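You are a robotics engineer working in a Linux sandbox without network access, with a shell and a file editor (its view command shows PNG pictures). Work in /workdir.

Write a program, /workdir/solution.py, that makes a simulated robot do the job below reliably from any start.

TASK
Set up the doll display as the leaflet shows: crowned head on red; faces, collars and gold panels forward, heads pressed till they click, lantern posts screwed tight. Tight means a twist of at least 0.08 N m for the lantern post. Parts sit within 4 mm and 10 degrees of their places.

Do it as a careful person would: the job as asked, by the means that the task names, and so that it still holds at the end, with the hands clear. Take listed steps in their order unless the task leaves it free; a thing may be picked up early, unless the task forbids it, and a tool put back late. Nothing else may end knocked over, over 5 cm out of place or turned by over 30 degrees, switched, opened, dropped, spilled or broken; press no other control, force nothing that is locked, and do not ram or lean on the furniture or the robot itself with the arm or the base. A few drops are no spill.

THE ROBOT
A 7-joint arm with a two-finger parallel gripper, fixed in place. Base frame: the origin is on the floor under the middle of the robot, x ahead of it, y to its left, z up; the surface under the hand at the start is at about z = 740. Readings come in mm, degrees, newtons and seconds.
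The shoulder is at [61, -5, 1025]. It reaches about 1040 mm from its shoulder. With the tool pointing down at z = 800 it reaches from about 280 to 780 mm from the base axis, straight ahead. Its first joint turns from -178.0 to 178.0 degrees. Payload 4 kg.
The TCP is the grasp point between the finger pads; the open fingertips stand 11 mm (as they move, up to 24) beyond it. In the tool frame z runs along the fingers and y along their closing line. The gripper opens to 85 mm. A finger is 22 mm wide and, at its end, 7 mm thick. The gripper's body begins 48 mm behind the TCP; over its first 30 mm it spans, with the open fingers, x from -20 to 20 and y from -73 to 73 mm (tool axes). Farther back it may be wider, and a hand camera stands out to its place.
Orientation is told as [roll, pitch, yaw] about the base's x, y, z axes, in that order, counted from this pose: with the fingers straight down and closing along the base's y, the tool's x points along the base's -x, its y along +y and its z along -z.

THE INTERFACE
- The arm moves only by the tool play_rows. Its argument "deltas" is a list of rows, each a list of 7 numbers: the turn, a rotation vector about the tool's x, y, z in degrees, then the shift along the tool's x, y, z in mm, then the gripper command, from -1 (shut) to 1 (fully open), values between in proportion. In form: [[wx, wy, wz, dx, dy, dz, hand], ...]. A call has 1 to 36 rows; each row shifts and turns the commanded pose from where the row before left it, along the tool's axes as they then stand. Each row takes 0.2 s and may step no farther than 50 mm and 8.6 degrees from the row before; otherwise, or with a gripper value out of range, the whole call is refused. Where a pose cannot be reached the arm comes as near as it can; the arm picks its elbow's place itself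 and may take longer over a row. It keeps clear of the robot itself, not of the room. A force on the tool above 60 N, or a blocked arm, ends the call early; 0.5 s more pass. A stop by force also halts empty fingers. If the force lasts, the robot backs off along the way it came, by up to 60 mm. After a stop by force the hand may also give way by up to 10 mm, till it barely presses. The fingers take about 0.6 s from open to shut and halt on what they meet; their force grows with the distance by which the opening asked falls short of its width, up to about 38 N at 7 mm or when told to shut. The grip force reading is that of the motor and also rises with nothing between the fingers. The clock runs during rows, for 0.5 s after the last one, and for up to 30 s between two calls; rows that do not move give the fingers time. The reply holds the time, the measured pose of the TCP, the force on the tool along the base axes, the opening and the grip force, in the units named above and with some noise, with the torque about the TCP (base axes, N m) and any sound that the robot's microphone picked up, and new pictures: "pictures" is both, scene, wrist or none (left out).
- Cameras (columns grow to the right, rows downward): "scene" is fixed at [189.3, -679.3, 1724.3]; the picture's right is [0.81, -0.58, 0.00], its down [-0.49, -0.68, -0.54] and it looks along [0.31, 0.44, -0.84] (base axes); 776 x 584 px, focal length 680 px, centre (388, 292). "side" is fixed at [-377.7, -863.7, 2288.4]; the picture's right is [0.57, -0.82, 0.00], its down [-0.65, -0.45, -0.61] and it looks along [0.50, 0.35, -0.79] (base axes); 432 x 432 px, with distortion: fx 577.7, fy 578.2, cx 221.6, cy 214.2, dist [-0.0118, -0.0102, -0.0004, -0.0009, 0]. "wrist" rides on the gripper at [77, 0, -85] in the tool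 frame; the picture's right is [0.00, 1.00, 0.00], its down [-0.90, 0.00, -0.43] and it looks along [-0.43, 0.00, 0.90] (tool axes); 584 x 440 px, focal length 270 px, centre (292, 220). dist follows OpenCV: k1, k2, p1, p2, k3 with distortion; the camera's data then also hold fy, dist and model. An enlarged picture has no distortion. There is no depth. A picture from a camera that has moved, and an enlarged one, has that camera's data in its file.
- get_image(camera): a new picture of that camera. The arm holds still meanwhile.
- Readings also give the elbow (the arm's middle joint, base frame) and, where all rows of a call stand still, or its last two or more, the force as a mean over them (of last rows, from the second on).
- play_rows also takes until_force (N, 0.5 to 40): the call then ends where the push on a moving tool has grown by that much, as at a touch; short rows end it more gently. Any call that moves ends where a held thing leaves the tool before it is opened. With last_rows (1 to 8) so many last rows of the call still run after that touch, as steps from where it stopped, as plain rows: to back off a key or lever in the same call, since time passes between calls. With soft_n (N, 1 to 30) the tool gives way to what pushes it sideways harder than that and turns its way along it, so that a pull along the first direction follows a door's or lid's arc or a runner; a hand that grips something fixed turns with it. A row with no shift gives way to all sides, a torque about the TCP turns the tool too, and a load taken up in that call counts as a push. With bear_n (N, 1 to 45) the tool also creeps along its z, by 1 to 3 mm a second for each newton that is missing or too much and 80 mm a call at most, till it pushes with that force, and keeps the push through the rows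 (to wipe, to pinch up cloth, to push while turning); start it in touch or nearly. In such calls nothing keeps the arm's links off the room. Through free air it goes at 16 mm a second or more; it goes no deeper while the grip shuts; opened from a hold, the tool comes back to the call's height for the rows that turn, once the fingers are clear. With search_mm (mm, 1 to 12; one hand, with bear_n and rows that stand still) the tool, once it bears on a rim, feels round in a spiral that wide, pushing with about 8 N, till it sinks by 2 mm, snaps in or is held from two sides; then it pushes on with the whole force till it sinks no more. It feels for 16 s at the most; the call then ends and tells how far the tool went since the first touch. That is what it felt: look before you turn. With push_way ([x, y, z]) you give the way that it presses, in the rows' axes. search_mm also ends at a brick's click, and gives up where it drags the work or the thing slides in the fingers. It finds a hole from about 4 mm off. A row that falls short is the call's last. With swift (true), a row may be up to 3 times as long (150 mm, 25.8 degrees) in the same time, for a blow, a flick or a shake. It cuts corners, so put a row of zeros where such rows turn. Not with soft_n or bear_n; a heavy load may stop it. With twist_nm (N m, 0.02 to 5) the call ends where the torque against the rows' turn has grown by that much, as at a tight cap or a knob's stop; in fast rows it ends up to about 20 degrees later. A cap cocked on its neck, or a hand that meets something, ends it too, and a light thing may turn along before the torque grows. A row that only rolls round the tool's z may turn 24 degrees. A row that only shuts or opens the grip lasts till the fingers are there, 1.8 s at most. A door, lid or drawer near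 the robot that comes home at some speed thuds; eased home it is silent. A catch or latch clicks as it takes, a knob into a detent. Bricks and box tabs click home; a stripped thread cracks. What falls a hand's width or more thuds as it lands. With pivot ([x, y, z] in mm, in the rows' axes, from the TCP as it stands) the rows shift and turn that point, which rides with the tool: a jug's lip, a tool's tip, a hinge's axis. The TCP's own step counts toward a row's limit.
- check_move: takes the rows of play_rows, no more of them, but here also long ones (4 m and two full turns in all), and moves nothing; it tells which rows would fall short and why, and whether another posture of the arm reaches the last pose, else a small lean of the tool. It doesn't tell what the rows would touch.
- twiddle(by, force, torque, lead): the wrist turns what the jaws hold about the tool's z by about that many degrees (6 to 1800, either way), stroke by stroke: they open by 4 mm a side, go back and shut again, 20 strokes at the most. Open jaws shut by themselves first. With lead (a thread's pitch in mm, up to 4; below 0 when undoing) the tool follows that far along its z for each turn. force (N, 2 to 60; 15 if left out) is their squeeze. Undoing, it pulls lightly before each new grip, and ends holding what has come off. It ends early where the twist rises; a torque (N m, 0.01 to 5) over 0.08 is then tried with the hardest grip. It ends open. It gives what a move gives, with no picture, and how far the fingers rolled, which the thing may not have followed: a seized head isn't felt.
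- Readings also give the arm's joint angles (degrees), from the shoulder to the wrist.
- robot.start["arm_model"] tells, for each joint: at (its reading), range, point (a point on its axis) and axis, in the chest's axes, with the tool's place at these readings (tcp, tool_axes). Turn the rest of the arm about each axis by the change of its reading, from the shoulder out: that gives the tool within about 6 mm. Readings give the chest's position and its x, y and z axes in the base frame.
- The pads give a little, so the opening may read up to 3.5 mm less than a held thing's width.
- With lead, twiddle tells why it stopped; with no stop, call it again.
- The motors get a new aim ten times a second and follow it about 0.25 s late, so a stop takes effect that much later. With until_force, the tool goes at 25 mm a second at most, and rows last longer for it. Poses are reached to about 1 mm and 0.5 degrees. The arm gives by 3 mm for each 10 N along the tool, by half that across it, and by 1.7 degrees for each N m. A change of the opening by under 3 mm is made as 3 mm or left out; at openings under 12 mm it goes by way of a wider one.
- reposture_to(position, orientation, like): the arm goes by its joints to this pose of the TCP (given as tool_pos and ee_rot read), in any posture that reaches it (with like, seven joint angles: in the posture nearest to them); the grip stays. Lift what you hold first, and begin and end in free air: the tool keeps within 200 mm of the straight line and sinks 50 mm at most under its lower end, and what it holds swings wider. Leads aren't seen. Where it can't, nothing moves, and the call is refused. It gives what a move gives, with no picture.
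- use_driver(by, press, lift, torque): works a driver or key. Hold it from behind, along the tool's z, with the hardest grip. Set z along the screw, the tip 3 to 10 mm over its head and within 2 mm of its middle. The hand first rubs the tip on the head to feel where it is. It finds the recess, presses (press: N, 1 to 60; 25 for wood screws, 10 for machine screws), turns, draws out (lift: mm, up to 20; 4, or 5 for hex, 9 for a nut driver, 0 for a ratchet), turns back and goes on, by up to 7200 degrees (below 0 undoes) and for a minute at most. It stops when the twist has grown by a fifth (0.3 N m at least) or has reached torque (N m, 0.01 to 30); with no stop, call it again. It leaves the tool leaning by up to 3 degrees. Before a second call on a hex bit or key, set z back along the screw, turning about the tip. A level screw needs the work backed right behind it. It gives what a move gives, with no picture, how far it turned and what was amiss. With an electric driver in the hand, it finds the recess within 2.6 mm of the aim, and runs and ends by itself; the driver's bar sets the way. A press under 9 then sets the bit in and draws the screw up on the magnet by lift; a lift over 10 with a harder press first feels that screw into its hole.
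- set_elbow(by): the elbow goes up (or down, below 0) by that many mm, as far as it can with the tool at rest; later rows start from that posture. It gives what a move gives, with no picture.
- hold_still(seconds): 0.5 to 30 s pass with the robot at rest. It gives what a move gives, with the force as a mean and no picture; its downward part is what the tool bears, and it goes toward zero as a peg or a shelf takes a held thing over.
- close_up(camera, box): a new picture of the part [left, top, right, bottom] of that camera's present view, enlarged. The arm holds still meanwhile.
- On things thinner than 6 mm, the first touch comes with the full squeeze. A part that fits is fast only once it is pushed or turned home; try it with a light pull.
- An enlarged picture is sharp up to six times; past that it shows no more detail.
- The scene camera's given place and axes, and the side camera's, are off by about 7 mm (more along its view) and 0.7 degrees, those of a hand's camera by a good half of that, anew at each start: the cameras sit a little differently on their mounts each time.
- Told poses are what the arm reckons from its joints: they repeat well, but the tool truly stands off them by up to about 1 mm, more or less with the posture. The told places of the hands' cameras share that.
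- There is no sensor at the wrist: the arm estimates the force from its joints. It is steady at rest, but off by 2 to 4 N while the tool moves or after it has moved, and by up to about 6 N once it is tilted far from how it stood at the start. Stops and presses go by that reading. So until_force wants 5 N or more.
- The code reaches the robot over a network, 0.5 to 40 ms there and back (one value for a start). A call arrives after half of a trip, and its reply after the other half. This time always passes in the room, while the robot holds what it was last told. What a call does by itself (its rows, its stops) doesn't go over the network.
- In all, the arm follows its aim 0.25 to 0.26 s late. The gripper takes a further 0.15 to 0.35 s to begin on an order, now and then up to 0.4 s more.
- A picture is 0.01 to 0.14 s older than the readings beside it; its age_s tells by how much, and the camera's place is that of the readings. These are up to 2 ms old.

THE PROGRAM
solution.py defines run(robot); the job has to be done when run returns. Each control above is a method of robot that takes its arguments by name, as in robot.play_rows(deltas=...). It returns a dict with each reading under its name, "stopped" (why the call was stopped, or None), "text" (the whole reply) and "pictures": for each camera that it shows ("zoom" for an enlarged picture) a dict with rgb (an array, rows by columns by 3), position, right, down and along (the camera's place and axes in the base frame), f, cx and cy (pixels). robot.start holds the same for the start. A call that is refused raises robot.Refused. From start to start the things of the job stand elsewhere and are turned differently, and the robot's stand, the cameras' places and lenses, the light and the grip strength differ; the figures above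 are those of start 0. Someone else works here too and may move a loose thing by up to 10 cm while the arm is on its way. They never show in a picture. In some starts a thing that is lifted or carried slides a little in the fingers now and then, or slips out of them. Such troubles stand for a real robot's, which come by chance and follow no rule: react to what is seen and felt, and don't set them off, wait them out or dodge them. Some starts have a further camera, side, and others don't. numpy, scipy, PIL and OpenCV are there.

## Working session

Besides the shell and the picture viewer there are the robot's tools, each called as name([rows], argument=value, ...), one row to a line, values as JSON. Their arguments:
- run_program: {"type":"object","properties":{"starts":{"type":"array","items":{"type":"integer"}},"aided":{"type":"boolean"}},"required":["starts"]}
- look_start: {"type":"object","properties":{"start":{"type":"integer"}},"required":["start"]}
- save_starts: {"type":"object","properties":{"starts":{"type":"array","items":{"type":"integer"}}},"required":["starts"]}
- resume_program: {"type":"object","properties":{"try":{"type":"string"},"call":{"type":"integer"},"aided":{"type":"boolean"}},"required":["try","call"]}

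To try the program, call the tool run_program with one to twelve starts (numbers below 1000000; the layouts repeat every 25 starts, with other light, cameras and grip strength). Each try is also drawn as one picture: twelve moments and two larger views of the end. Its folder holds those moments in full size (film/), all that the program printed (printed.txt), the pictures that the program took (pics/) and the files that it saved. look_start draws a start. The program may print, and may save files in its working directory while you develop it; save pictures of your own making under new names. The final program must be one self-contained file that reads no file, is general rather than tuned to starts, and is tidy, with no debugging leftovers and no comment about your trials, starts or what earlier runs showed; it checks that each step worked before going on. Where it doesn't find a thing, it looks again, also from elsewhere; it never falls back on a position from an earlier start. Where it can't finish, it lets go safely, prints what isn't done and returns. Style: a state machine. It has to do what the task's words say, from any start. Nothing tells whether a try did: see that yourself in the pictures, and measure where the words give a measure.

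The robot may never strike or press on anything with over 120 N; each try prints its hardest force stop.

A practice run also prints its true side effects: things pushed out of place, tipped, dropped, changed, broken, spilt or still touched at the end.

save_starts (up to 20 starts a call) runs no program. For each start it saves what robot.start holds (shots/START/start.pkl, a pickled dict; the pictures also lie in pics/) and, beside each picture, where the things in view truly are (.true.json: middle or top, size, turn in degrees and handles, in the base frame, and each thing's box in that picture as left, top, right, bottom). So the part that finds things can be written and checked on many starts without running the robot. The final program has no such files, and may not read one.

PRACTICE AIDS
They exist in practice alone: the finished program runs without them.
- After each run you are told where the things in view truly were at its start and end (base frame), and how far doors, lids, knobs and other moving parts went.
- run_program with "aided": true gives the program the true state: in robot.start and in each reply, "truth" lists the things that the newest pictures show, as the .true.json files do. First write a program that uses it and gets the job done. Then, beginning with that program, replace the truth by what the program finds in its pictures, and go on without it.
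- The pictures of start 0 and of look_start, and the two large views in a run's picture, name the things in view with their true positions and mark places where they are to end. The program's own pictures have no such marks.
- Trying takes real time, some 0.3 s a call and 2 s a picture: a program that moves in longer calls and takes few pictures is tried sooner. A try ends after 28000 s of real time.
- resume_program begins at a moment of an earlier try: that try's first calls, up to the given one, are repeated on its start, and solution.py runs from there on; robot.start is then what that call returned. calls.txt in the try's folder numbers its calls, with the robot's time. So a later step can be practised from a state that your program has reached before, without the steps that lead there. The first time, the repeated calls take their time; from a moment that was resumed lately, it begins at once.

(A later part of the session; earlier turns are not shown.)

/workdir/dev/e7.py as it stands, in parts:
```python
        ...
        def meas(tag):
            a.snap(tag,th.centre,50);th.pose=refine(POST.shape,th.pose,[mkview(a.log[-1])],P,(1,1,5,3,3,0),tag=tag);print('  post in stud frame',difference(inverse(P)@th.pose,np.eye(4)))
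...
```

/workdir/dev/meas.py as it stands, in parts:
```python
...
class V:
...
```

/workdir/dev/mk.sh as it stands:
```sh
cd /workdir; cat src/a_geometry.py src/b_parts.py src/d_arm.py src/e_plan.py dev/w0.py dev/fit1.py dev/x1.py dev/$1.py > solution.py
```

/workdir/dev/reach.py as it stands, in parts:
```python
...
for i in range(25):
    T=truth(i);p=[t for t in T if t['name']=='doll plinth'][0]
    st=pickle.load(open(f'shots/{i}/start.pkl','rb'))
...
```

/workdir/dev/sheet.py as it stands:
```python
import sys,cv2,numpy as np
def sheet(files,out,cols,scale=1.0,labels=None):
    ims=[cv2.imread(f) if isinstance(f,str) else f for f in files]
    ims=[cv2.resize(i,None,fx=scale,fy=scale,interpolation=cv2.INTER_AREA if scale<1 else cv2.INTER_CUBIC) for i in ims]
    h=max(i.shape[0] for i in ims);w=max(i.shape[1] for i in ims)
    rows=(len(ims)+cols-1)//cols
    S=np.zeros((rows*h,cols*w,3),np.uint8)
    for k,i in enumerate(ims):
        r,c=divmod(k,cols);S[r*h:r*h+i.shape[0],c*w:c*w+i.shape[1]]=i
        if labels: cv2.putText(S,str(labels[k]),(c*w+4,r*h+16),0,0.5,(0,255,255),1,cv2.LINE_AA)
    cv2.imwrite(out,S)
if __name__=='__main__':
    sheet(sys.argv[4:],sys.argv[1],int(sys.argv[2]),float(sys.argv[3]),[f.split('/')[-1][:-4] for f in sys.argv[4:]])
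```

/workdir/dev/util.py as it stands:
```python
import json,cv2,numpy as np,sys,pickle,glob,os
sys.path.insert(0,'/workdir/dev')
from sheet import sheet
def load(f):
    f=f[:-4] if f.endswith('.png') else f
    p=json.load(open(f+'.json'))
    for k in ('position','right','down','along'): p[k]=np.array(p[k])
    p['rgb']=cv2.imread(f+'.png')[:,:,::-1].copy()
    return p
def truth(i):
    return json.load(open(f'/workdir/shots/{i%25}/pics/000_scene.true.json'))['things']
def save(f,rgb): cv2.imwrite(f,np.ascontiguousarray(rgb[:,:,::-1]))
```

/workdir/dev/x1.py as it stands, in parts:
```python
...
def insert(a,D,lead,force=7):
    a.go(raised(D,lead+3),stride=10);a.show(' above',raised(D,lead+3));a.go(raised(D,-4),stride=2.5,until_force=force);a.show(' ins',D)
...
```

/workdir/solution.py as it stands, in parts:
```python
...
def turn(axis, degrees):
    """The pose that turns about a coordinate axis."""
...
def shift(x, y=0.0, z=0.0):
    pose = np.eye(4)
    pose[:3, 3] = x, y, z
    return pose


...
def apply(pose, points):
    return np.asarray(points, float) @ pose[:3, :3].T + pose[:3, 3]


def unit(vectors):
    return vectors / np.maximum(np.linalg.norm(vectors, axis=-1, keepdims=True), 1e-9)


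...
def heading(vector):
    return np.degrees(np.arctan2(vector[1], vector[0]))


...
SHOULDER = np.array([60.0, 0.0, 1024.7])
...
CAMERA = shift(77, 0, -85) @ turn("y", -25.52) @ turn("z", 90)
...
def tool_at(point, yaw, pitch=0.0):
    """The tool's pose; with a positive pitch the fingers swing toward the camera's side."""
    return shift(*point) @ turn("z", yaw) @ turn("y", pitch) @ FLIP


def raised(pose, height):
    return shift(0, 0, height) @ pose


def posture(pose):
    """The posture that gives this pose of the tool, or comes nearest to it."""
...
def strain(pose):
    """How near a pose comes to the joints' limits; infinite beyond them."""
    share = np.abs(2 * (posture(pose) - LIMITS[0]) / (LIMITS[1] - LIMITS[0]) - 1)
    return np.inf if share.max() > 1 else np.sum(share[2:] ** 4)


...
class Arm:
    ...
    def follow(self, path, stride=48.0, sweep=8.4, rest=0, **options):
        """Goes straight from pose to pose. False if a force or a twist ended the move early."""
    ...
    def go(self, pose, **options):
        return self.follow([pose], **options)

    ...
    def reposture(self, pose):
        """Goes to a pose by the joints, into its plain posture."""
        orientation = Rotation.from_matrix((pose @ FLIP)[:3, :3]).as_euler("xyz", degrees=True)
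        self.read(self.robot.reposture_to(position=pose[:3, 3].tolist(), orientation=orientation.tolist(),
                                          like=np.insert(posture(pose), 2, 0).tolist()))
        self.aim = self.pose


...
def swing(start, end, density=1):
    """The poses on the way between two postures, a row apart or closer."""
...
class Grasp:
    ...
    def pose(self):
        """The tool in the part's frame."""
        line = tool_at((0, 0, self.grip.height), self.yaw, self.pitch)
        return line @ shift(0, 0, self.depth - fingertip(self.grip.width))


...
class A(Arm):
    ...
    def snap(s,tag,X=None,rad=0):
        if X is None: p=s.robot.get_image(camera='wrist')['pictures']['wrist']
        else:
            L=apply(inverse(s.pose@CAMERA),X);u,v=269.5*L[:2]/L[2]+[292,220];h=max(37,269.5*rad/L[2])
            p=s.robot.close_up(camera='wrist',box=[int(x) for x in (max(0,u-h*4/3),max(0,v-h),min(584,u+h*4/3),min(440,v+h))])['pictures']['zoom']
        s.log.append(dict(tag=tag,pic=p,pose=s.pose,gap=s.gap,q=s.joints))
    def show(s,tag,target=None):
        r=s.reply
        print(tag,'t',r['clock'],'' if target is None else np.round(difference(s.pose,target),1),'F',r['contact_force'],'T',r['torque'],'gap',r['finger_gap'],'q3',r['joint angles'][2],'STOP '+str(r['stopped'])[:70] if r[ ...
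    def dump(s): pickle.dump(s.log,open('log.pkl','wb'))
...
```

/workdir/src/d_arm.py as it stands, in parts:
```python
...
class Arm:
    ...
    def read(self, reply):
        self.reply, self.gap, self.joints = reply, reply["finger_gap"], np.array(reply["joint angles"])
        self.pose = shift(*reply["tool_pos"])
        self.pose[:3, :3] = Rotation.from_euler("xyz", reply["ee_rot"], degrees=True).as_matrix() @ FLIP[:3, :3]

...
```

View /workdir/tmp/a.png

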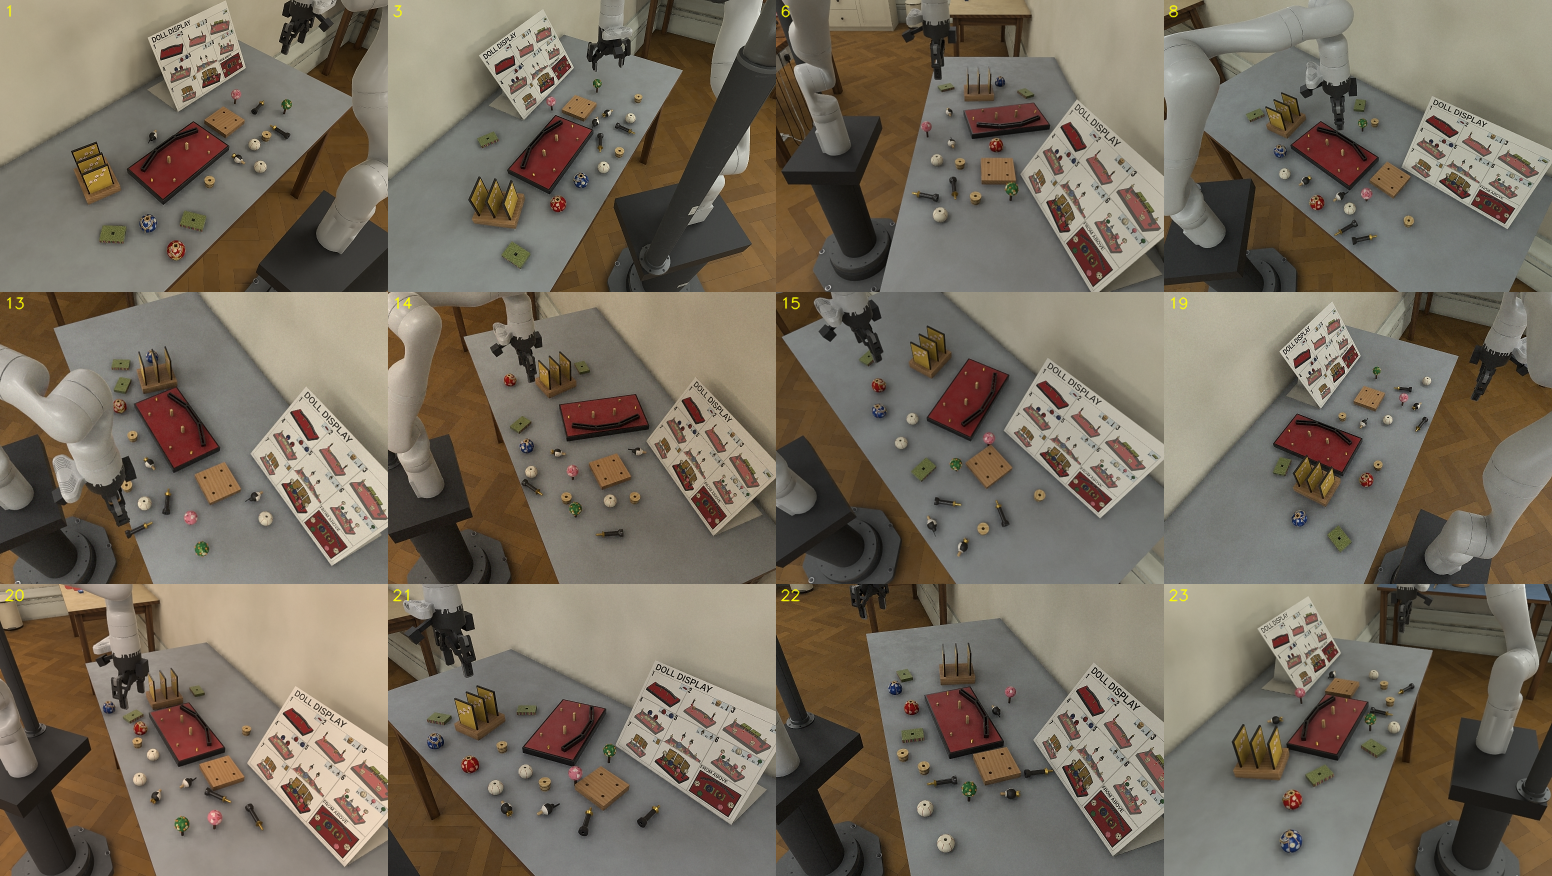

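```bash
cd /workdir; cat > dev/e10.py <<'EOF'
def viewpoint(target, distance, tilt, spin=0.0):
    tool = tool_at((0, 0, 0), heading(target - SHOULDER) + 180, tilt) @ turn("z", spin)
    return shift(*(target - apply(tool @ CAMERA, distance * unit(np.array([0, -0.3, 1.0]))))) @ tool
def ring(r,az): return np.array([60+r*np.cos(np.radians(az)),r*np.sin(np.radians(az)),740])
SURVEY=[viewpoint(ring(730,az),440,25) for az in (-45,-15,15,45,75)]+[viewpoint(ring(450,az),420,10) for az in (65,30,-5,-40)]
def run(robot):
    t0=time.time();a=A(robot)
    try:
        a.go(raised(a.pose,1110-a.pose[2,3]));a.show('up')
        az=np.clip(heading(a.pose[:3,3]-SHOULDER),-45,75);a.reposture(tool_at(ring(480,az)+[0,0,370],az+180,20));a.show('rep')
        for P in SURVEY:
            a.follow(swing(a.aim,P));a.snap('survey')
        pl=[t for t in robot.start.get('truth',[{'name':'doll plinth','centre':[560,0,0]}]) if t['name']=='doll plinth']
        c=np.r_[pl[0]['centre'][:2],764] if pl else ring(560,10)
        for spin,tilt in ((-85,10),(85,10),(0,35)):
            P=next(P for P in (viewpoint(c,290,t,spin) for t in (tilt,20,30,40)) if np.isfinite(strain(P)))
            a.follow(swing(a.aim,P));a.snap('cal');a.show('cal',P)
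        print('real',time.time()-t0)
    finally: a.dump()
EOF
sh dev/mk.sh e10; python - <<'EOF'
import runpy,numpy as np
M=runpy.run_path('/workdir/solution.py');globals().update(M)
for P in SURVEY: print(P[:3,3].round(),(P@CAMERA)[:3,3].round(),posture(P).round(),strain(P))
for r in (490,600,714):
  for spin,tilt in ((-85,10),(85,10),(0,35)):
    P=next(P for P in (viewpoint(ring(r,0)+[0,0,24],290,t,spin) for t in (tilt,20,30,40)) if np.isfinite(strain(P)));print(r,spin,P[:3,3].round(),posture(P).round())
print(posture(tool_at(ring(480,0)+[0,0,370],180,20)))
EOF
```

```text
[ 466. -406. 1053.] [ 489. -429. 1163.] [-45.  20.  87.   0.  49.  -0.] 0.004825873017321985
[ 614. -148. 1053.] [ 647. -157. 1163.] [-15.  20.  87.   0.  49.  -0.] 0.004825873017321989
[ 614.  148. 1053.] [ 647.  157. 1163.] [15. 20. 87. -0. 49.  0.] 0.004825873017321989
[ 466.  406. 1053.] [ 489.  429. 1163.] [45. 20. 87. -0. 49. -0.] 0.004825873017321985
[ 208.  554. 1053.] [ 217.  587. 1163.] [75. 20. 87. -0. 49.  0.] 0.004825873017321989
[ 221.  345. 1063.] [ 247.  400. 1160.] [ 65.   3. 101.  -0.  66.   0.] 0.020349560639041805
[ 389.  190. 1063.] [ 442.  221. 1160.] [ 30.   3. 101.  -0.  66.   0.] 0.0203495606390418
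[ 439.  -33. 1063.] [ 500.  -38. 1160.] [ -5.   3. 101.   0.  66.  -0.] 0.020349560639041853
[ 351. -244. 1063.] [ 398. -284. 1160.] [-40.   3. 101.   0.  66.  -0.] 0.020349560639041853
490 -85 [512. -32. 962.] [ -5.  18. 103.  -1.  50.  90.]
490 85 [512.  32. 962.] [  5.  18. 103.   1.  50. -90.]
490 0 [450.   0. 942.] [  0.   7. 125.   0.  28.  -0.]
600 -85 [622. -32. 962.] [-4. 31. 81. -1. 58. 89.]
600 85 [622.  32. 962.] [  4.  31.  81.   1.  58. -89.]
600 0 [560.   0. 942.] [  0.  20. 107.   0.  33.  -0.]
714 -85 [736. -32. 962.] [-3. 48. 50. -1. 73. 88.]
714 85 [736.  32. 962.] [  3.  48.  50.   1.  73. -88.]
714 0 [674.   0. 942.] [ 0. 33. 84.  0. 43. -0.]
[ 0.    8.53 88.79  0.   62.69 -0.  ]
```

run_program(starts=[1,3,6,13,14,15,19,22], aided=true)

```text
start 1: the program ran to its end; ended at 41 s after 26 calls; force stops 0; side effects: none; picture: runs/018_start1/film.png
truly, at the start (base frame, mm): doll plinth middle [582.0, 120.0, 768.0], turned -89.0 degrees; screen panel middle [660.0, 386.0, 806.0], turned -106.0 degrees; screen panel middle [708.0, 373.0, 806.0], turned -106.0 degrees; screen panel middle [756.0, 359.0, 806.0], turned -106.0 degrees; rush mat middle [518.0, 449.0, 747.0], turned -138.0 degrees; blue doll body middle [469.0, 357.0, 761.0], turned -150.0 degrees; tree tub middle [442.0, 119.0, 753.0], turned 95.0 degrees; green toy tree middle [464.0, -340.0, 775.0], turned 54.0 degrees; lantern globe middle [362.0, -47.0, 757.0], turned 1.0 degrees; rush mat middle [383.0, 254.0, 747.0], turned 30.0 degrees; red doll body middle [350.0, 355.0, 761.0], turned -130.0 degrees; tree tub middle [434.0, -178.0, 753.0], turned -170.0 degrees; pink toy tree middle [640.0, -247.0, 775.0], turned 126.0 degrees; lantern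 globe middle [439.0, -113.0, 757.0], turned 149.0 degrees; capped doll head middle [726.0, 119.0, 754.0], turned 80.0 degrees; lantern post middle [555.0, -293.0, 752.0], turned -80.0 degrees
truly, at the end (base frame, mm): doll plinth middle [582.0, 120.0, 768.0], turned -89.0 degrees; screen panel middle [660.0, 386.0, 806.0], turned -106.0 degrees; screen panel middle [708.0, 373.0, 806.0], turned -106.0 degrees; screen panel middle [756.0, 359.0, 806.0], turned -106.0 degrees; rush mat middle [518.0, 449.0, 747.0], turned -138.0 degrees; blue doll body middle [469.0, 357.0, 761.0], turned -150.0 degrees; tree tub middle [442.0, 119.0, 753.0], turned 95.0 degrees; green toy tree middle [464.0, -340.0, 775.0], turned 54.0 degrees; lantern globe middle [362.0, -47.0, 757.0], turned 1.0 degrees; rush mat middle [383.0, 254.0, 747.0], turned 30.0 degrees; red doll body middle [350.0, 355.0, 761.0], turned -130.0 degrees; tree tub middle [434.0, -178.0, 753.0], turned -170.0 degrees; pink toy tree middle [640.0, -247.0, 775.0], turned 126.0 degrees; lantern globe middle [439.0, -113.0, 757.0], turned 149.0 degrees; capped doll head middle [726.0, 119.0, 754.0], turned 80.0 degrees; lantern post middle [555.0, -293.0, 752.0], turned -80.0 degrees
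up t 1.2  F [0.7, -0.5, 0.0] T [0.07, 0.13, -0.2] gap 85.3 q3 31.6  []
rep t 8.8  F [1.6, 0.6, -2.1] T [-0.04, 0.13, -0.25] gap 85.3 q3 4.5  []
cal t 33.5 [-0.  -0.9  0.2  0.   0.2 -0.3] F [-1.0, 0.1, -0.2] T [0.04, -0.3, -0.12] gap 85.3 q3 -15.1  []
cal t 38.5 [ 0.2 -0.2  0.4  0.   0.1  0.1] F [-1.0, -0.4, -1.1] T [0.15, -0.27, -0.13] gap 85.3 q3 23.5  []
cal t 41.4 [-0.2 -0.6  0.2 -0.   0.1  0.2] F [0.1, 0.3, -1.9] T [0.18, -0.06, -0.1] gap 85.3 q3 3.2  []
real 47.41923522949219

start 3: the program ran to its end; ended at 43 s after 26 calls; force stops 0; side effects: none; picture: runs/018_start3/film.png
truly, at the start (base frame, mm): doll plinth middle [412.0, 379.0, 768.0], turned -44.0 degrees; screen panel middle [199.0, 545.0, 806.0], turned -23.0 degrees; screen panel middle [218.0, 591.0, 806.0], turned -23.0 degrees; screen panel middle [237.0, 637.0, 806.0], turned -23.0 degrees; rush mat middle [538.0, 615.0, 747.0], turned 108.0 degrees; blue doll body middle [254.0, 310.0, 761.0], turned 166.0 degrees; tree tub middle [604.0, -41.0, 753.0], turned 4.0 degrees; green toy tree middle [709.0, 116.0, 775.0], turned 100.0 degrees; lantern globe middle [494.0, 37.0, 757.0], turned -153.0 degrees; rush mat middle [57.0, 557.0, 747.0], turned 45.0 degrees; red doll body middle [185.0, 404.0, 761.0], turned 122.0 degrees; tree tub middle [336.0, 141.0, 753.0], turned 73.0 degrees; pink toy tree middle [646.0, 338.0, 775.0], turned -167.0 degrees; lantern globe middle [285.0, 218.0, 757.0], turned -78.0 degrees; capped doll head middle [509.0, 183.0, 754.0], turned 111.0 degrees; lantern post middle [401.0, 195.0, 752.0], turned 163.0 degrees
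truly, at the end (base frame, mm): doll plinth middle [412.0, 379.0, 768.0], turned -44.0 degrees; screen panel middle [199.0, 545.0, 806.0], turned -23.0 degrees; screen panel middle [218.0, 591.0, 806.0], turned -23.0 degrees; screen panel middle [237.0, 637.0, 806.0], turned -23.0 degrees; rush mat middle [538.0, 615.0, 747.0], turned 108.0 degrees; blue doll body middle [254.0, 310.0, 761.0], turned 166.0 degrees; tree tub middle [604.0, -41.0, 753.0], turned 4.0 degrees; green toy tree middle [709.0, 116.0, 775.0], turned 100.0 degrees; lantern globe middle [494.0, 37.0, 757.0], turned -153.0 degrees; rush mat middle [57.0, 557.0, 747.0], turned 45.0 degrees; red doll body middle [185.0, 404.0, 761.0], turned 122.0 degrees; tree tub middle [336.0, 141.0, 753.0], turned 73.0 degrees; pink toy tree middle [646.0, 338.0, 775.0], turned -167.0 degrees; lantern globe middle [285.0, 218.0, 757.0], turned -78.0 degrees; capped doll head middle [509.0, 183.0, 754.0], turned 111.0 degrees; lantern post middle [401.0, 195.0, 752.0], turned 163.0 degrees
up t 1.1  F [0.4, 0.1, 0.8] T [0.02, 0.22, -0.16] gap 85.1 q3 -48.3  []
rep t 9.2  F [-1.8, -0.4, 0.8] T [0.02, -0.02, -0.15] gap 85.1 q3 -0.4  []
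cal t 34.9 [ 0.5  0.5 -0.2 -0.2 -0.2  0. ] F [-0.5, -1.6, 0.8] T [0.2, -0.12, -0.18] gap 85.1 q3 -11.5  []
cal t 39.9 [ 1.1  0.   0.3  0.1 -0.  -0.1] F [0.0, 0.6, 0.3] T [-0.1, 0.0, -0.15] gap 85.1 q3 26.1  []
cal t 42.7 [ 1.2  0.6  0.9 -0.1 -0.1  0.1] F [-1.0, 1.0, 0.3] T [-0.18, -0.11, -0.27] gap 85.1 q3 6.0  []
real 50.8307945728302

start 6: the program ran to its end; ended at 43 s after 26 calls; force stops 0; side effects: none; picture: runs/018_start6/film.png
truly, at the start (base frame, mm): doll plinth middle [695.0, 178.0, 768.0], turned -168.0 degrees; screen panel middle [537.0, 401.0, 806.0], turned -87.0 degrees; screen panel middle [587.0, 403.0, 806.0], turned -87.0 degrees; screen panel middle [637.0, 405.0, 806.0], turned -87.0 degrees; rush mat middle [811.0, 412.0, 747.0], turned 119.0 degrees; blue doll body middle [696.0, 512.0, 761.0], turned 177.0 degrees; tree tub middle [570.0, -257.0, 753.0], turned 17.0 degrees; green toy tree middle [678.0, -251.0, 775.0], turned 96.0 degrees; lantern globe middle [438.0, -86.0, 757.0], turned -128.0 degrees; rush mat middle [429.0, 468.0, 747.0], turned 28.0 degrees; red doll body middle [648.0, 0.0, 761.0], turned -155.0 degrees; tree tub middle [518.0, -102.0, 753.0], turned -129.0 degrees; pink toy tree middle [385.0, 70.0, 775.0], turned -177.0 degrees; lantern globe middle [470.0, -322.0, 757.0], turned -151.0 degrees; capped doll head middle [482.0, 18.0, 754.0], turned 67.0 degrees; lantern post middle [504.0, -216.0, 752.0], turned -83.0 degrees
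truly, at the end (base frame, mm): doll plinth middle [695.0, 178.0, 768.0], turned -168.0 degrees; screen panel middle [537.0, 401.0, 806.0], turned -87.0 degrees; screen panel middle [587.0, 403.0, 806.0], turned -87.0 degrees; screen panel middle [637.0, 405.0, 806.0], turned -87.0 degrees; rush mat middle [811.0, 412.0, 747.0], turned 119.0 degrees; blue doll body middle [696.0, 512.0, 761.0], turned 177.0 degrees; tree tub middle [570.0, -257.0, 753.0], turned 17.0 degrees; green toy tree middle [678.0, -251.0, 775.0], turned 96.0 degrees; lantern globe middle [438.0, -86.0, 757.0], turned -128.0 degrees; rush mat middle [429.0, 468.0, 747.0], turned 28.0 degrees; red doll body middle [648.0, 0.0, 761.0], turned -155.0 degrees; tree tub middle [518.0, -102.0, 753.0], turned -129.0 degrees; pink toy tree middle [385.0, 70.0, 775.0], turned -177.0 degrees; lantern globe middle [470.0, -322.0, 757.0], turned -151.0 degrees; capped doll head middle [482.0, 18.0, 754.0], turned 67.0 degrees; lantern post middle [504.0, -216.0, 752.0], turned -83.0 degrees
up t 1.2  F [0.1, -0.4, -0.5] T [0.13, 0.0, 0.09] gap 85.2 q3 79.5  []
rep t 9.1  F [-1.1, -0.7, 0.0] T [0.19, -0.09, 0.12] gap 85.2 q3 2.8  []
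cal t 35.4 [-0.9  1.8 -0.3 -0.1 -0.   0.1] F [0.0, -0.3, -0.8] T [0.06, 0.02, 0.11] gap 85.2 q3 -7.3  []
cal t 40.4 [-0.8  0.6 -0.5  0.1  0.1  0. ] F [0.8, 0.0, -1.2] T [0.0, 0.08, 0.03] gap 85.2 q3 33.5  []
cal t 43.1 [ 0.1 -0.1  0.9  0.1  0.  -0. ] F [-0.7, -0.3, 0.0] T [0.1, -0.1, 0.01] gap 85.2 q3 10.8  []
real 51.34391236305237

start 13: the program ran to its end; ended at 41 s after 26 calls; force stops 0; side effects: none; picture: runs/018_start13/film.png
truly, at the start (base frame, mm): doll plinth middle [613.0, 33.0, 768.0], turned -86.0 degrees; screen panel middle [593.0, 285.0, 806.0], turned -98.0 degrees; screen panel middle [643.0, 278.0, 806.0], turned -98.0 degrees; screen panel middle [692.0, 271.0, 806.0], turned -98.0 degrees; rush mat middle [510.0, 305.0, 747.0], turned 52.0 degrees; blue doll body middle [670.0, 397.0, 761.0], turned 143.0 degrees; tree tub middle [379.0, -120.0, 753.0], turned -79.0 degrees; green toy tree middle [500.0, -408.0, 775.0], turned 178.0 degrees; lantern globe middle [408.0, -199.0, 757.0], turned 90.0 degrees; rush mat middle [541.0, 416.0, 747.0], turned -27.0 degrees; red doll body middle [463.0, 203.0, 761.0], turned -3.0 degrees; tree tub middle [461.0, 53.0, 753.0], turned 124.0 degrees; pink toy tree middle [511.0, -313.0, 775.0], turned 4.0 degrees; lantern globe middle [718.0, -400.0, 757.0], turned 73.0 degrees; capped doll head middle [725.0, -325.0, 754.0], turned 149.0 degrees; lantern post middle [475.0, -218.0, 752.0], turned 62.0 degrees
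truly, at the end (base frame, mm): doll plinth middle [613.0, 33.0, 768.0], turned -86.0 degrees; screen panel middle [593.0, 285.0, 806.0], turned -98.0 degrees; screen panel middle [643.0, 278.0, 806.0], turned -98.0 degrees; screen panel middle [692.0, 271.0, 806.0], turned -98.0 degrees; rush mat middle [510.0, 305.0, 747.0], turned 52.0 degrees; blue doll body middle [670.0, 397.0, 761.0], turned 143.0 degrees; tree tub middle [379.0, -120.0, 753.0], turned -79.0 degrees; green toy tree middle [500.0, -408.0, 775.0], turned 178.0 degrees; lantern globe middle [408.0, -199.0, 757.0], turned 90.0 degrees; rush mat middle [541.0, 416.0, 747.0], turned -27.0 degrees; red doll body middle [463.0, 203.0, 761.0], turned -3.0 degrees; tree tub middle [461.0, 53.0, 753.0], turned 124.0 degrees; pink toy tree middle [511.0, -313.0, 775.0], turned 4.0 degrees; lantern globe middle [718.0, -400.0, 757.0], turned 73.0 degrees; capped doll head middle [725.0, -325.0, 754.0], turned 149.0 degrees; lantern post middle [475.0, -218.0, 752.0], turned 62.0 degrees
up t 1.2  F [-0.7, 1.9, -0.2] T [-0.44, 0.06, -0.31] gap 85.0 q3 0.1  []
rep t 8.6  F [-0.5, 1.4, -1.2] T [-0.44, -0.02, -0.23] gap 85.0 q3 0.1  []
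cal t 32.6 [ 0.4 -0.6  1.   0.  -0.1  0. ] F [-0.3, -0.4, 0.3] T [-0.05, 0.16, -0.08] gap 85.0 q3 -17.0  []
cal t 37.6 [ 0.2  0.4  1.   0.2 -0.  -0.3] F [1.2, 0.8, 0.8] T [-0.24, 0.26, -0.02] gap 85.0 q3 23.3  []
cal t 40.5 [-0.3  0.1  0.  -0.1 -0.   0.4] F [1.8, 1.2, -0.7] T [-0.2, 0.34, -0.23] gap 85.0 q3 2.3  []
real 49.72980856895447

start 14: the program ran to its end; ended at 44 s after 26 calls; force stops 0; side effects: none; picture: runs/018_start14/film.png
truly, at the start (base frame, mm): doll plinth middle [734.0, 67.0, 768.0], turned 168.0 degrees; screen panel middle [584.0, 313.0, 806.0], turned -78.0 degrees; screen panel middle [633.0, 323.0, 806.0], turned -78.0 degrees; screen panel middle [682.0, 333.0, 806.0], turned -78.0 degrees; rush mat middle [426.0, 153.0, 747.0], turned -150.0 degrees; blue doll body middle [413.0, 35.0, 761.0], turned -165.0 degrees; tree tub middle [465.0, -229.0, 753.0], turned -5.0 degrees; green toy tree middle [470.0, -295.0, 775.0], turned 32.0 degrees; lantern globe middle [593.0, -294.0, 757.0], turned -60.0 degrees; rush mat middle [777.0, 380.0, 747.0], turned 88.0 degrees; red doll body middle [458.0, 409.0, 761.0], turned 76.0 degrees; tree tub middle [672.0, -315.0, 753.0], turned 59.0 degrees; pink toy tree middle [516.0, -157.0, 775.0], turned -155.0 degrees; lantern globe middle [392.0, -84.0, 757.0], turned -118.0 degrees; capped doll head middle [773.0, -141.0, 754.0], turned 108.0 degrees; lantern post middle [541.0, -397.0, 752.0], turned 163.0 degrees
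truly, at the end (base frame, mm): doll plinth middle [734.0, 67.0, 768.0], turned 168.0 degrees; screen panel middle [584.0, 313.0, 806.0], turned -78.0 degrees; screen panel middle [633.0, 323.0, 806.0], turned -78.0 degrees; screen panel middle [682.0, 333.0, 806.0], turned -78.0 degrees; rush mat middle [426.0, 153.0, 747.0], turned -150.0 degrees; blue doll body middle [413.0, 35.0, 761.0], turned -165.0 degrees; tree tub middle [465.0, -229.0, 753.0], turned -5.0 degrees; green toy tree middle [470.0, -295.0, 775.0], turned 32.0 degrees; lantern globe middle [593.0, -294.0, 757.0], turned -60.0 degrees; rush mat middle [777.0, 380.0, 747.0], turned 88.0 degrees; red doll body middle [458.0, 409.0, 761.0], turned 76.0 degrees; tree tub middle [672.0, -315.0, 753.0], turned 59.0 degrees; pink toy tree middle [516.0, -157.0, 775.0], turned -155.0 degrees; lantern globe middle [392.0, -84.0, 757.0], turned -118.0 degrees; capped doll head middle [773.0, -141.0, 754.0], turned 108.0 degrees; lantern post middle [541.0, -397.0, 752.0], turned 163.0 degrees
up t 1.2  F [1.1, -1.4, 0.3] T [0.14, 0.0, 0.06] gap 85.3 q3 -65.1  []
rep t 9.5  F [-0.9, -1.2, 0.7] T [0.25, -0.12, 0.07] gap 85.3 q3 -1.5  []
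cal t 34.5 [ 0.2 -0.3 -0.7 -0.4  0.1 -0.3] F [-3.0, -2.9, 1.8] T [0.28, -0.36, 0.12] gap 85.3 q3 0.7  []
cal t 40.1 [ 0.6 -2.2 -1.6 -0.1  0.  -0.1] F [-1.6, -1.4, 1.2] T [0.08, -0.22, 0.05] gap 85.3 q3 39.3  []
cal t 43.6 [ 0.1  0.1 -0.8  0.2 -0.1 -0.1] F [-1.3, -0.1, 1.5] T [-0.08, -0.11, -0.03] gap 85.3 q3 18.5  []
real 49.92755651473999

start 15: the program ran to its end; ended at 42 s after 26 calls; force stops 0; side effects: none; picture: runs/018_start15/film.png
truly, at the start (base frame, mm): doll plinth middle [719.0, -21.0, 768.0], turned -156.0 degrees; screen panel middle [663.0, 203.0, 806.0], turned -72.0 degrees; screen panel middle [710.0, 219.0, 806.0], turned -72.0 degrees; screen panel middle [757.0, 235.0, 806.0], turned -72.0 degrees; rush mat middle [420.0, -155.0, 747.0], turned 9.0 degrees; blue doll body middle [423.0, 131.0, 761.0], turned 46.0 degrees; tree tub middle [652.0, -458.0, 753.0], turned 71.0 degrees; green toy tree middle [504.0, -222.0, 775.0], turned 38.0 degrees; lantern globe middle [498.0, 27.0, 757.0], turned 93.0 degrees; rush mat middle [525.0, 385.0, 747.0], turned 17.0 degrees; red doll body middle [480.0, 232.0, 761.0], turned 77.0 degrees; tree tub middle [447.0, -429.0, 753.0], turned -176.0 degrees; pink toy tree middle [648.0, -214.0, 775.0], turned 45.0 degrees; lantern globe middle [414.0, -30.0, 757.0], turned 134.0 degrees; capped doll head middle [335.0, -326.0, 754.0], turned -140.0 degrees; lantern post middle [524.0, -423.0, 752.0], turned 71.0 degrees
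truly, at the end (base frame, mm): doll plinth middle [719.0, -21.0, 768.0], turned -156.0 degrees; screen panel middle [663.0, 203.0, 806.0], turned -72.0 degrees; screen panel middle [710.0, 219.0, 806.0], turned -72.0 degrees; screen panel middle [757.0, 235.0, 806.0], turned -72.0 degrees; rush mat middle [420.0, -155.0, 747.0], turned 9.0 degrees; blue doll body middle [423.0, 131.0, 761.0], turned 46.0 degrees; tree tub middle [652.0, -458.0, 753.0], turned 71.0 degrees; green toy tree middle [504.0, -222.0, 775.0], turned 38.0 degrees; lantern globe middle [498.0, 27.0, 757.0], turned 93.0 degrees; rush mat middle [525.0, 385.0, 747.0], turned 17.0 degrees; red doll body middle [480.0, 232.0, 761.0], turned 77.0 degrees; tree tub middle [447.0, -429.0, 753.0], turned -176.0 degrees; pink toy tree middle [648.0, -214.0, 775.0], turned 45.0 degrees; lantern globe middle [414.0, -30.0, 757.0], turned 134.0 degrees; capped doll head middle [335.0, -326.0, 754.0], turned -140.0 degrees; lantern post middle [524.0, -423.0, 752.0], turned 71.0 degrees
up t 1.2  F [1.1, -0.5, -0.8] T [0.08, 0.13, -0.06] gap 85.2 q3 -67.0  []
rep t 9.3  F [0.2, 0.0, -1.5] T [-0.05, -0.02, 0.21] gap 85.2 q3 -3.9  []
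cal t 34.0 [-0.1  0.8 -0.6 -0.1 -0.1 -0.2] F [0.1, -0.9, -0.1] T [0.06, -0.12, 0.21] gap 85.2 q3 4.4  []
cal t 39.0 [ 0.1  0.1 -0.3 -0.1 -0.2 -0.2] F [-0.5, -0.5, -0.7] T [-0.01, -0.26, 0.15] gap 85.2 q3 44.0  []
cal t 41.8 [-0.3 -0.1  0.3  0.   0.1  0. ] F [1.3, 1.0, -1.2] T [-0.16, 0.12, 0.24] gap 85.2 q3 23.1  []
real 48.46626543998718

start 19: the program ran to its end; ended at 36 s after 26 calls; force stops 0; side effects: none; picture: runs/018_start19/film.png
truly, at the start (base frame, mm): doll plinth middle [630.0, -210.0, 768.0], turned -179.0 degrees; screen panel middle [485.0, -45.0, 806.0], turned -91.0 degrees; screen panel middle [535.0, -46.0, 806.0], turned -91.0 degrees; screen panel middle [585.0, -47.0, 806.0], turned -91.0 degrees; rush mat middle [700.0, -55.0, 747.0], turned -77.0 degrees; blue doll body middle [525.0, 89.0, 761.0], turned -13.0 degrees; tree tub middle [365.0, -215.0, 753.0], turned -80.0 degrees; green toy tree middle [575.0, -676.0, 775.0], turned 127.0 degrees; lantern globe middle [418.0, -441.0, 757.0], turned 136.0 degrees; rush mat middle [372.0, 86.0, 747.0], turned -24.0 degrees; red doll body middle [381.0, -142.0, 761.0], turned 126.0 degrees; tree tub middle [603.0, -372.0, 753.0], turned -142.0 degrees; pink toy tree middle [394.0, -563.0, 775.0], turned 108.0 degrees; lantern globe middle [339.0, -749.0, 757.0], turned -133.0 degrees; capped doll head middle [506.0, -383.0, 754.0], turned -131.0 degrees; lantern post middle [280.0, -480.0, 751.0], turned 161.0 degrees
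truly, at the end (base frame, mm): doll plinth middle [630.0, -210.0, 768.0], turned -179.0 degrees; screen panel middle [485.0, -45.0, 806.0], turned -91.0 degrees; screen panel middle [535.0, -46.0, 806.0], turned -91.0 degrees; screen panel middle [585.0, -47.0, 806.0], turned -91.0 degrees; rush mat middle [700.0, -55.0, 747.0], turned -77.0 degrees; blue doll body middle [525.0, 89.0, 761.0], turned -13.0 degrees; tree tub middle [365.0, -215.0, 753.0], turned -80.0 degrees; green toy tree middle [575.0, -676.0, 775.0], turned 127.0 degrees; lantern globe middle [418.0, -441.0, 757.0], turned 136.0 degrees; rush mat middle [372.0, 86.0, 747.0], turned -24.0 degrees; red doll body middle [381.0, -142.0, 761.0], turned 126.0 degrees; tree tub middle [603.0, -372.0, 753.0], turned -142.0 degrees; pink toy tree middle [394.0, -563.0, 775.0], turned 108.0 degrees; lantern globe middle [339.0, -749.0, 757.0], turned -133.0 degrees; capped doll head middle [506.0, -383.0, 754.0], turned -131.0 degrees; lantern post middle [280.0, -480.0, 751.0], turned 161.0 degrees
up t 0.8  F [0.4, -0.8, 0.4] T [-0.02, 0.05, -0.1] gap 85.3 q3 1.5  []
rep t 6.6  F [-0.8, -0.1, 1.5] T [-0.19, -0.19, 0.1] gap 85.3 q3 0.4  []
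cal t 28.0 [-0.2  0.3 -1.   0.1  0.   0.2] F [-0.3, -0.3, 0.1] T [-0.08, 0.05, -0.05] gap 85.3 q3 -6.7  []
cal t 33.0 [-0.2  0.4 -0.7 -0.1  0.2 -0.2] F [-0.4, -1.4, 1.5] T [0.07, -0.04, 0.04] gap 85.3 q3 34.3  []
cal t 35.8 [-0.1  0.4 -1.   0.  -0.2  0.3] F [-1.7, -0.2, -0.2] T [-0.01, -0.36, 0.1] gap 85.3 q3 11.5  []
real 43.81230354309082

start 22: the program ran to its end; ended at 44 s after 26 calls; force stops 0; side effects: none; picture: runs/018_start22/film.png
truly, at the start (base frame, mm): doll plinth middle [424.0, 431.0, 768.0], turned -43.0 degrees; screen panel middle [233.0, 640.0, 806.0], turned -56.0 degrees; screen panel middle [274.0, 668.0, 806.0], turned -56.0 degrees; screen panel middle [316.0, 696.0, 806.0], turned -56.0 degrees; rush mat middle [324.0, 286.0, 747.0], turned -140.0 degrees; blue doll body middle [121.0, 465.0, 761.0], turned -161.0 degrees; tree tub middle [439.0, 179.0, 753.0], turned 0.0 degrees; green toy tree middle [603.0, 148.0, 775.0], turned 33.0 degrees; lantern globe middle [618.0, 2.0, 757.0], turned -22.0 degrees; rush mat middle [90.0, 566.0, 747.0], turned 142.0 degrees; red doll body middle [244.0, 395.0, 761.0], turned 166.0 degrees; tree tub middle [355.0, 192.0, 753.0], turned -73.0 degrees; pink toy tree middle [529.0, 608.0, 775.0], turned 162.0 degrees; lantern globe middle [521.0, 62.0, 757.0], turned -15.0 degrees; capped doll head middle [516.0, 525.0, 754.0], turned -77.0 degrees; lantern post middle [511.0, 161.0, 752.0], turned -142.0 degrees
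truly, at the end (base frame, mm): doll plinth middle [424.0, 431.0, 768.0], turned -43.0 degrees; screen panel middle [233.0, 640.0, 806.0], turned -56.0 degrees; screen panel middle [274.0, 668.0, 806.0], turned -56.0 degrees; screen panel middle [316.0, 696.0, 806.0], turned -56.0 degrees; rush mat middle [324.0, 286.0, 747.0], turned -140.0 degrees; blue doll body middle [121.0, 465.0, 761.0], turned -161.0 degrees; tree tub middle [439.0, 179.0, 753.0], turned 0.0 degrees; green toy tree middle [603.0, 148.0, 775.0], turned 33.0 degrees; lantern globe middle [618.0, 2.0, 757.0], turned -22.0 degrees; rush mat middle [90.0, 566.0, 747.0], turned 142.0 degrees; red doll body middle [244.0, 395.0, 761.0], turned 166.0 degrees; tree tub middle [355.0, 192.0, 753.0], turned -73.0 degrees; pink toy tree middle [529.0, 608.0, 775.0], turned 162.0 degrees; lantern globe middle [521.0, 62.0, 757.0], turned -15.0 degrees; capped doll head middle [516.0, 525.0, 754.0], turned -77.0 degrees; lantern post middle [511.0, 161.0, 752.0], turned -142.0 degrees
up t 0.9  F [-0.1, -1.0, -0.9] T [0.05, -0.03, -0.11] gap 85.2 q3 -3.9  []
rep t 6.3  F [-1.1, -1.6, -0.3] T [0.19, -0.22, -0.13] gap 85.2 q3 -0.8  []
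cal t 35.2 [-0.1 -0.7 -0.3 -0.   0.2  0.3] F [-1.1, -1.4, 0.3] T [0.15, -0.15, -0.09] gap 85.2 q3 -0.3  []
cal t 40.2 [-0.4 -0.9 -0.2 -0.2  0.1  0.1] F [0.2, -1.6, -0.4] T [0.2, -0.02, 0.04] gap 85.2 q3 40.7  []
cal t 43.7 [-1.5  0.9 -0.4 -0.   0.1  0. ] F [-1.2, -1.7, -0.4] T [0.28, -0.15, 0.09] gap 85.2 q3 18.7  []
real 50.86881756782532
```

```bash
ls /workdir/runs
```

```text
003_start0
004_start0
005_start0
006_start0
007_start0
008_start0
009_start0
010_start0
011_start0
012_start0
013_start0
014_start0
015_start0
016_start0
017_start0
018_start1
018_start13
018_start14
018_start15
018_start19
018_start22
018_start3
018_start6
```

```bash
cd /workdir
python - <<'EOF'
import sys;sys.path.insert(0,'dev')
from util import *
L=pickle.load(open('runs/018_start15/log.pkl','rb'))
sheet([l['pic']['rgb'][:,:,::-1].copy() for l in L],'tmp/a.png',3,0.9,list(range(12)))
EOF
```

```text
(no output)
```

View /workdir/tmp/a.png

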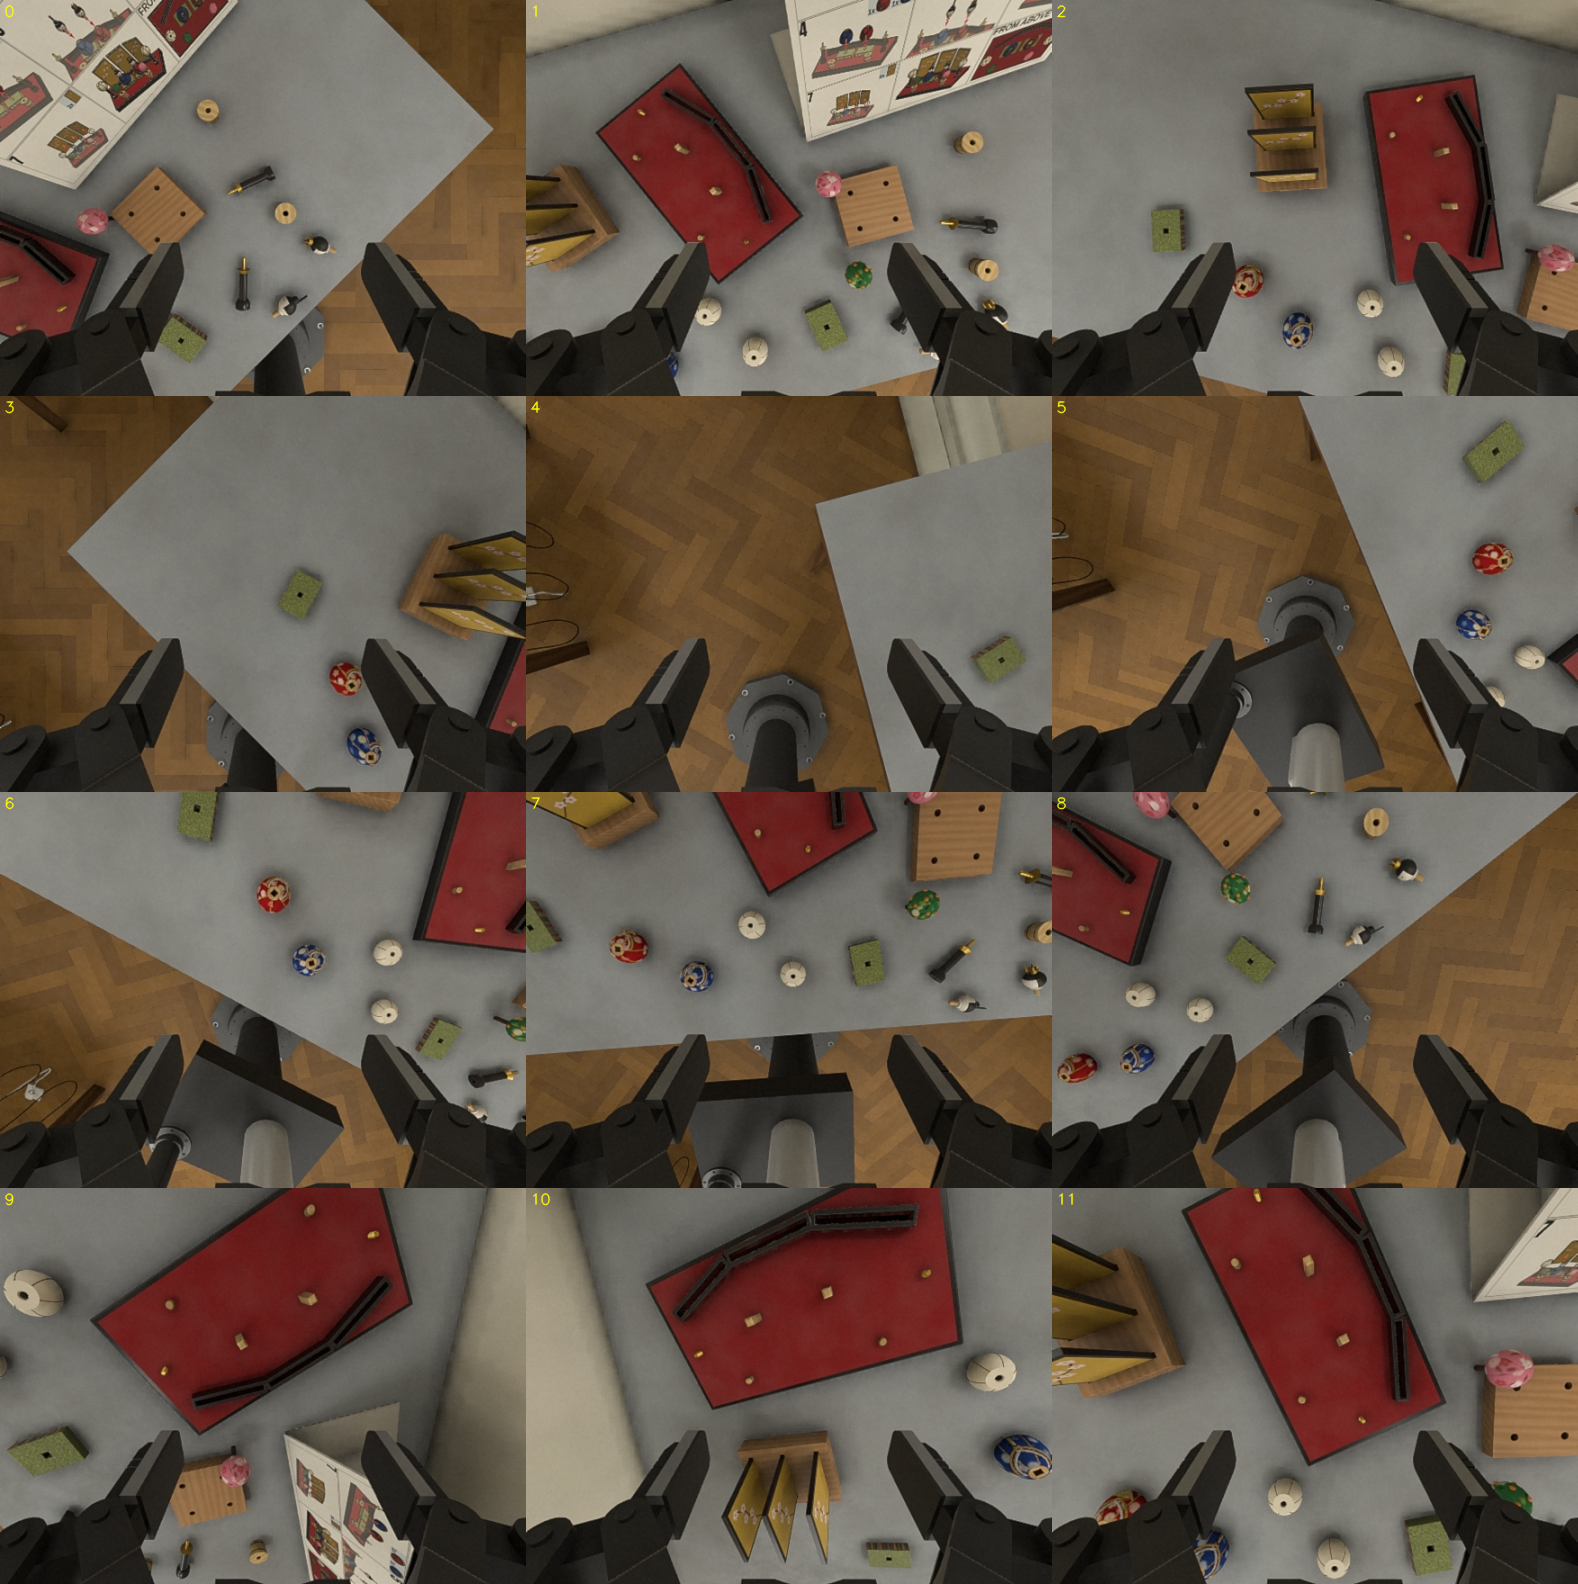

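```bash
cd /workdir; cat > tmp/m.py <<'EOF'
exec(open('dev/meas.py').read())
for i in range(25):
    p=pickle.load(open(f'shots/{i}/start.pkl','rb'))['pictures']['scene'];v=V(p)
    im=cv2.GaussianBlur(p['rgb'],(0,0),0.6).astype(float)
    if i in (1,3,19,23):
        c={1:(300,0,500,240),3:(170,0,390,260),19:(200,0,420,260),23:(170,0,370,240)}[i]
        cv2.imwrite(f'tmp/l{i}.png',cv2.resize(p['rgb'][c[1]:c[3],c[0]-20:c[2],::-1],None,fx=2,fy=2))
sheet([f'tmp/l{i}.png' for i in (1,3,19)],'tmp/a.png',3)
EOF
python tmp/m.py
```

```text
(no output)
```

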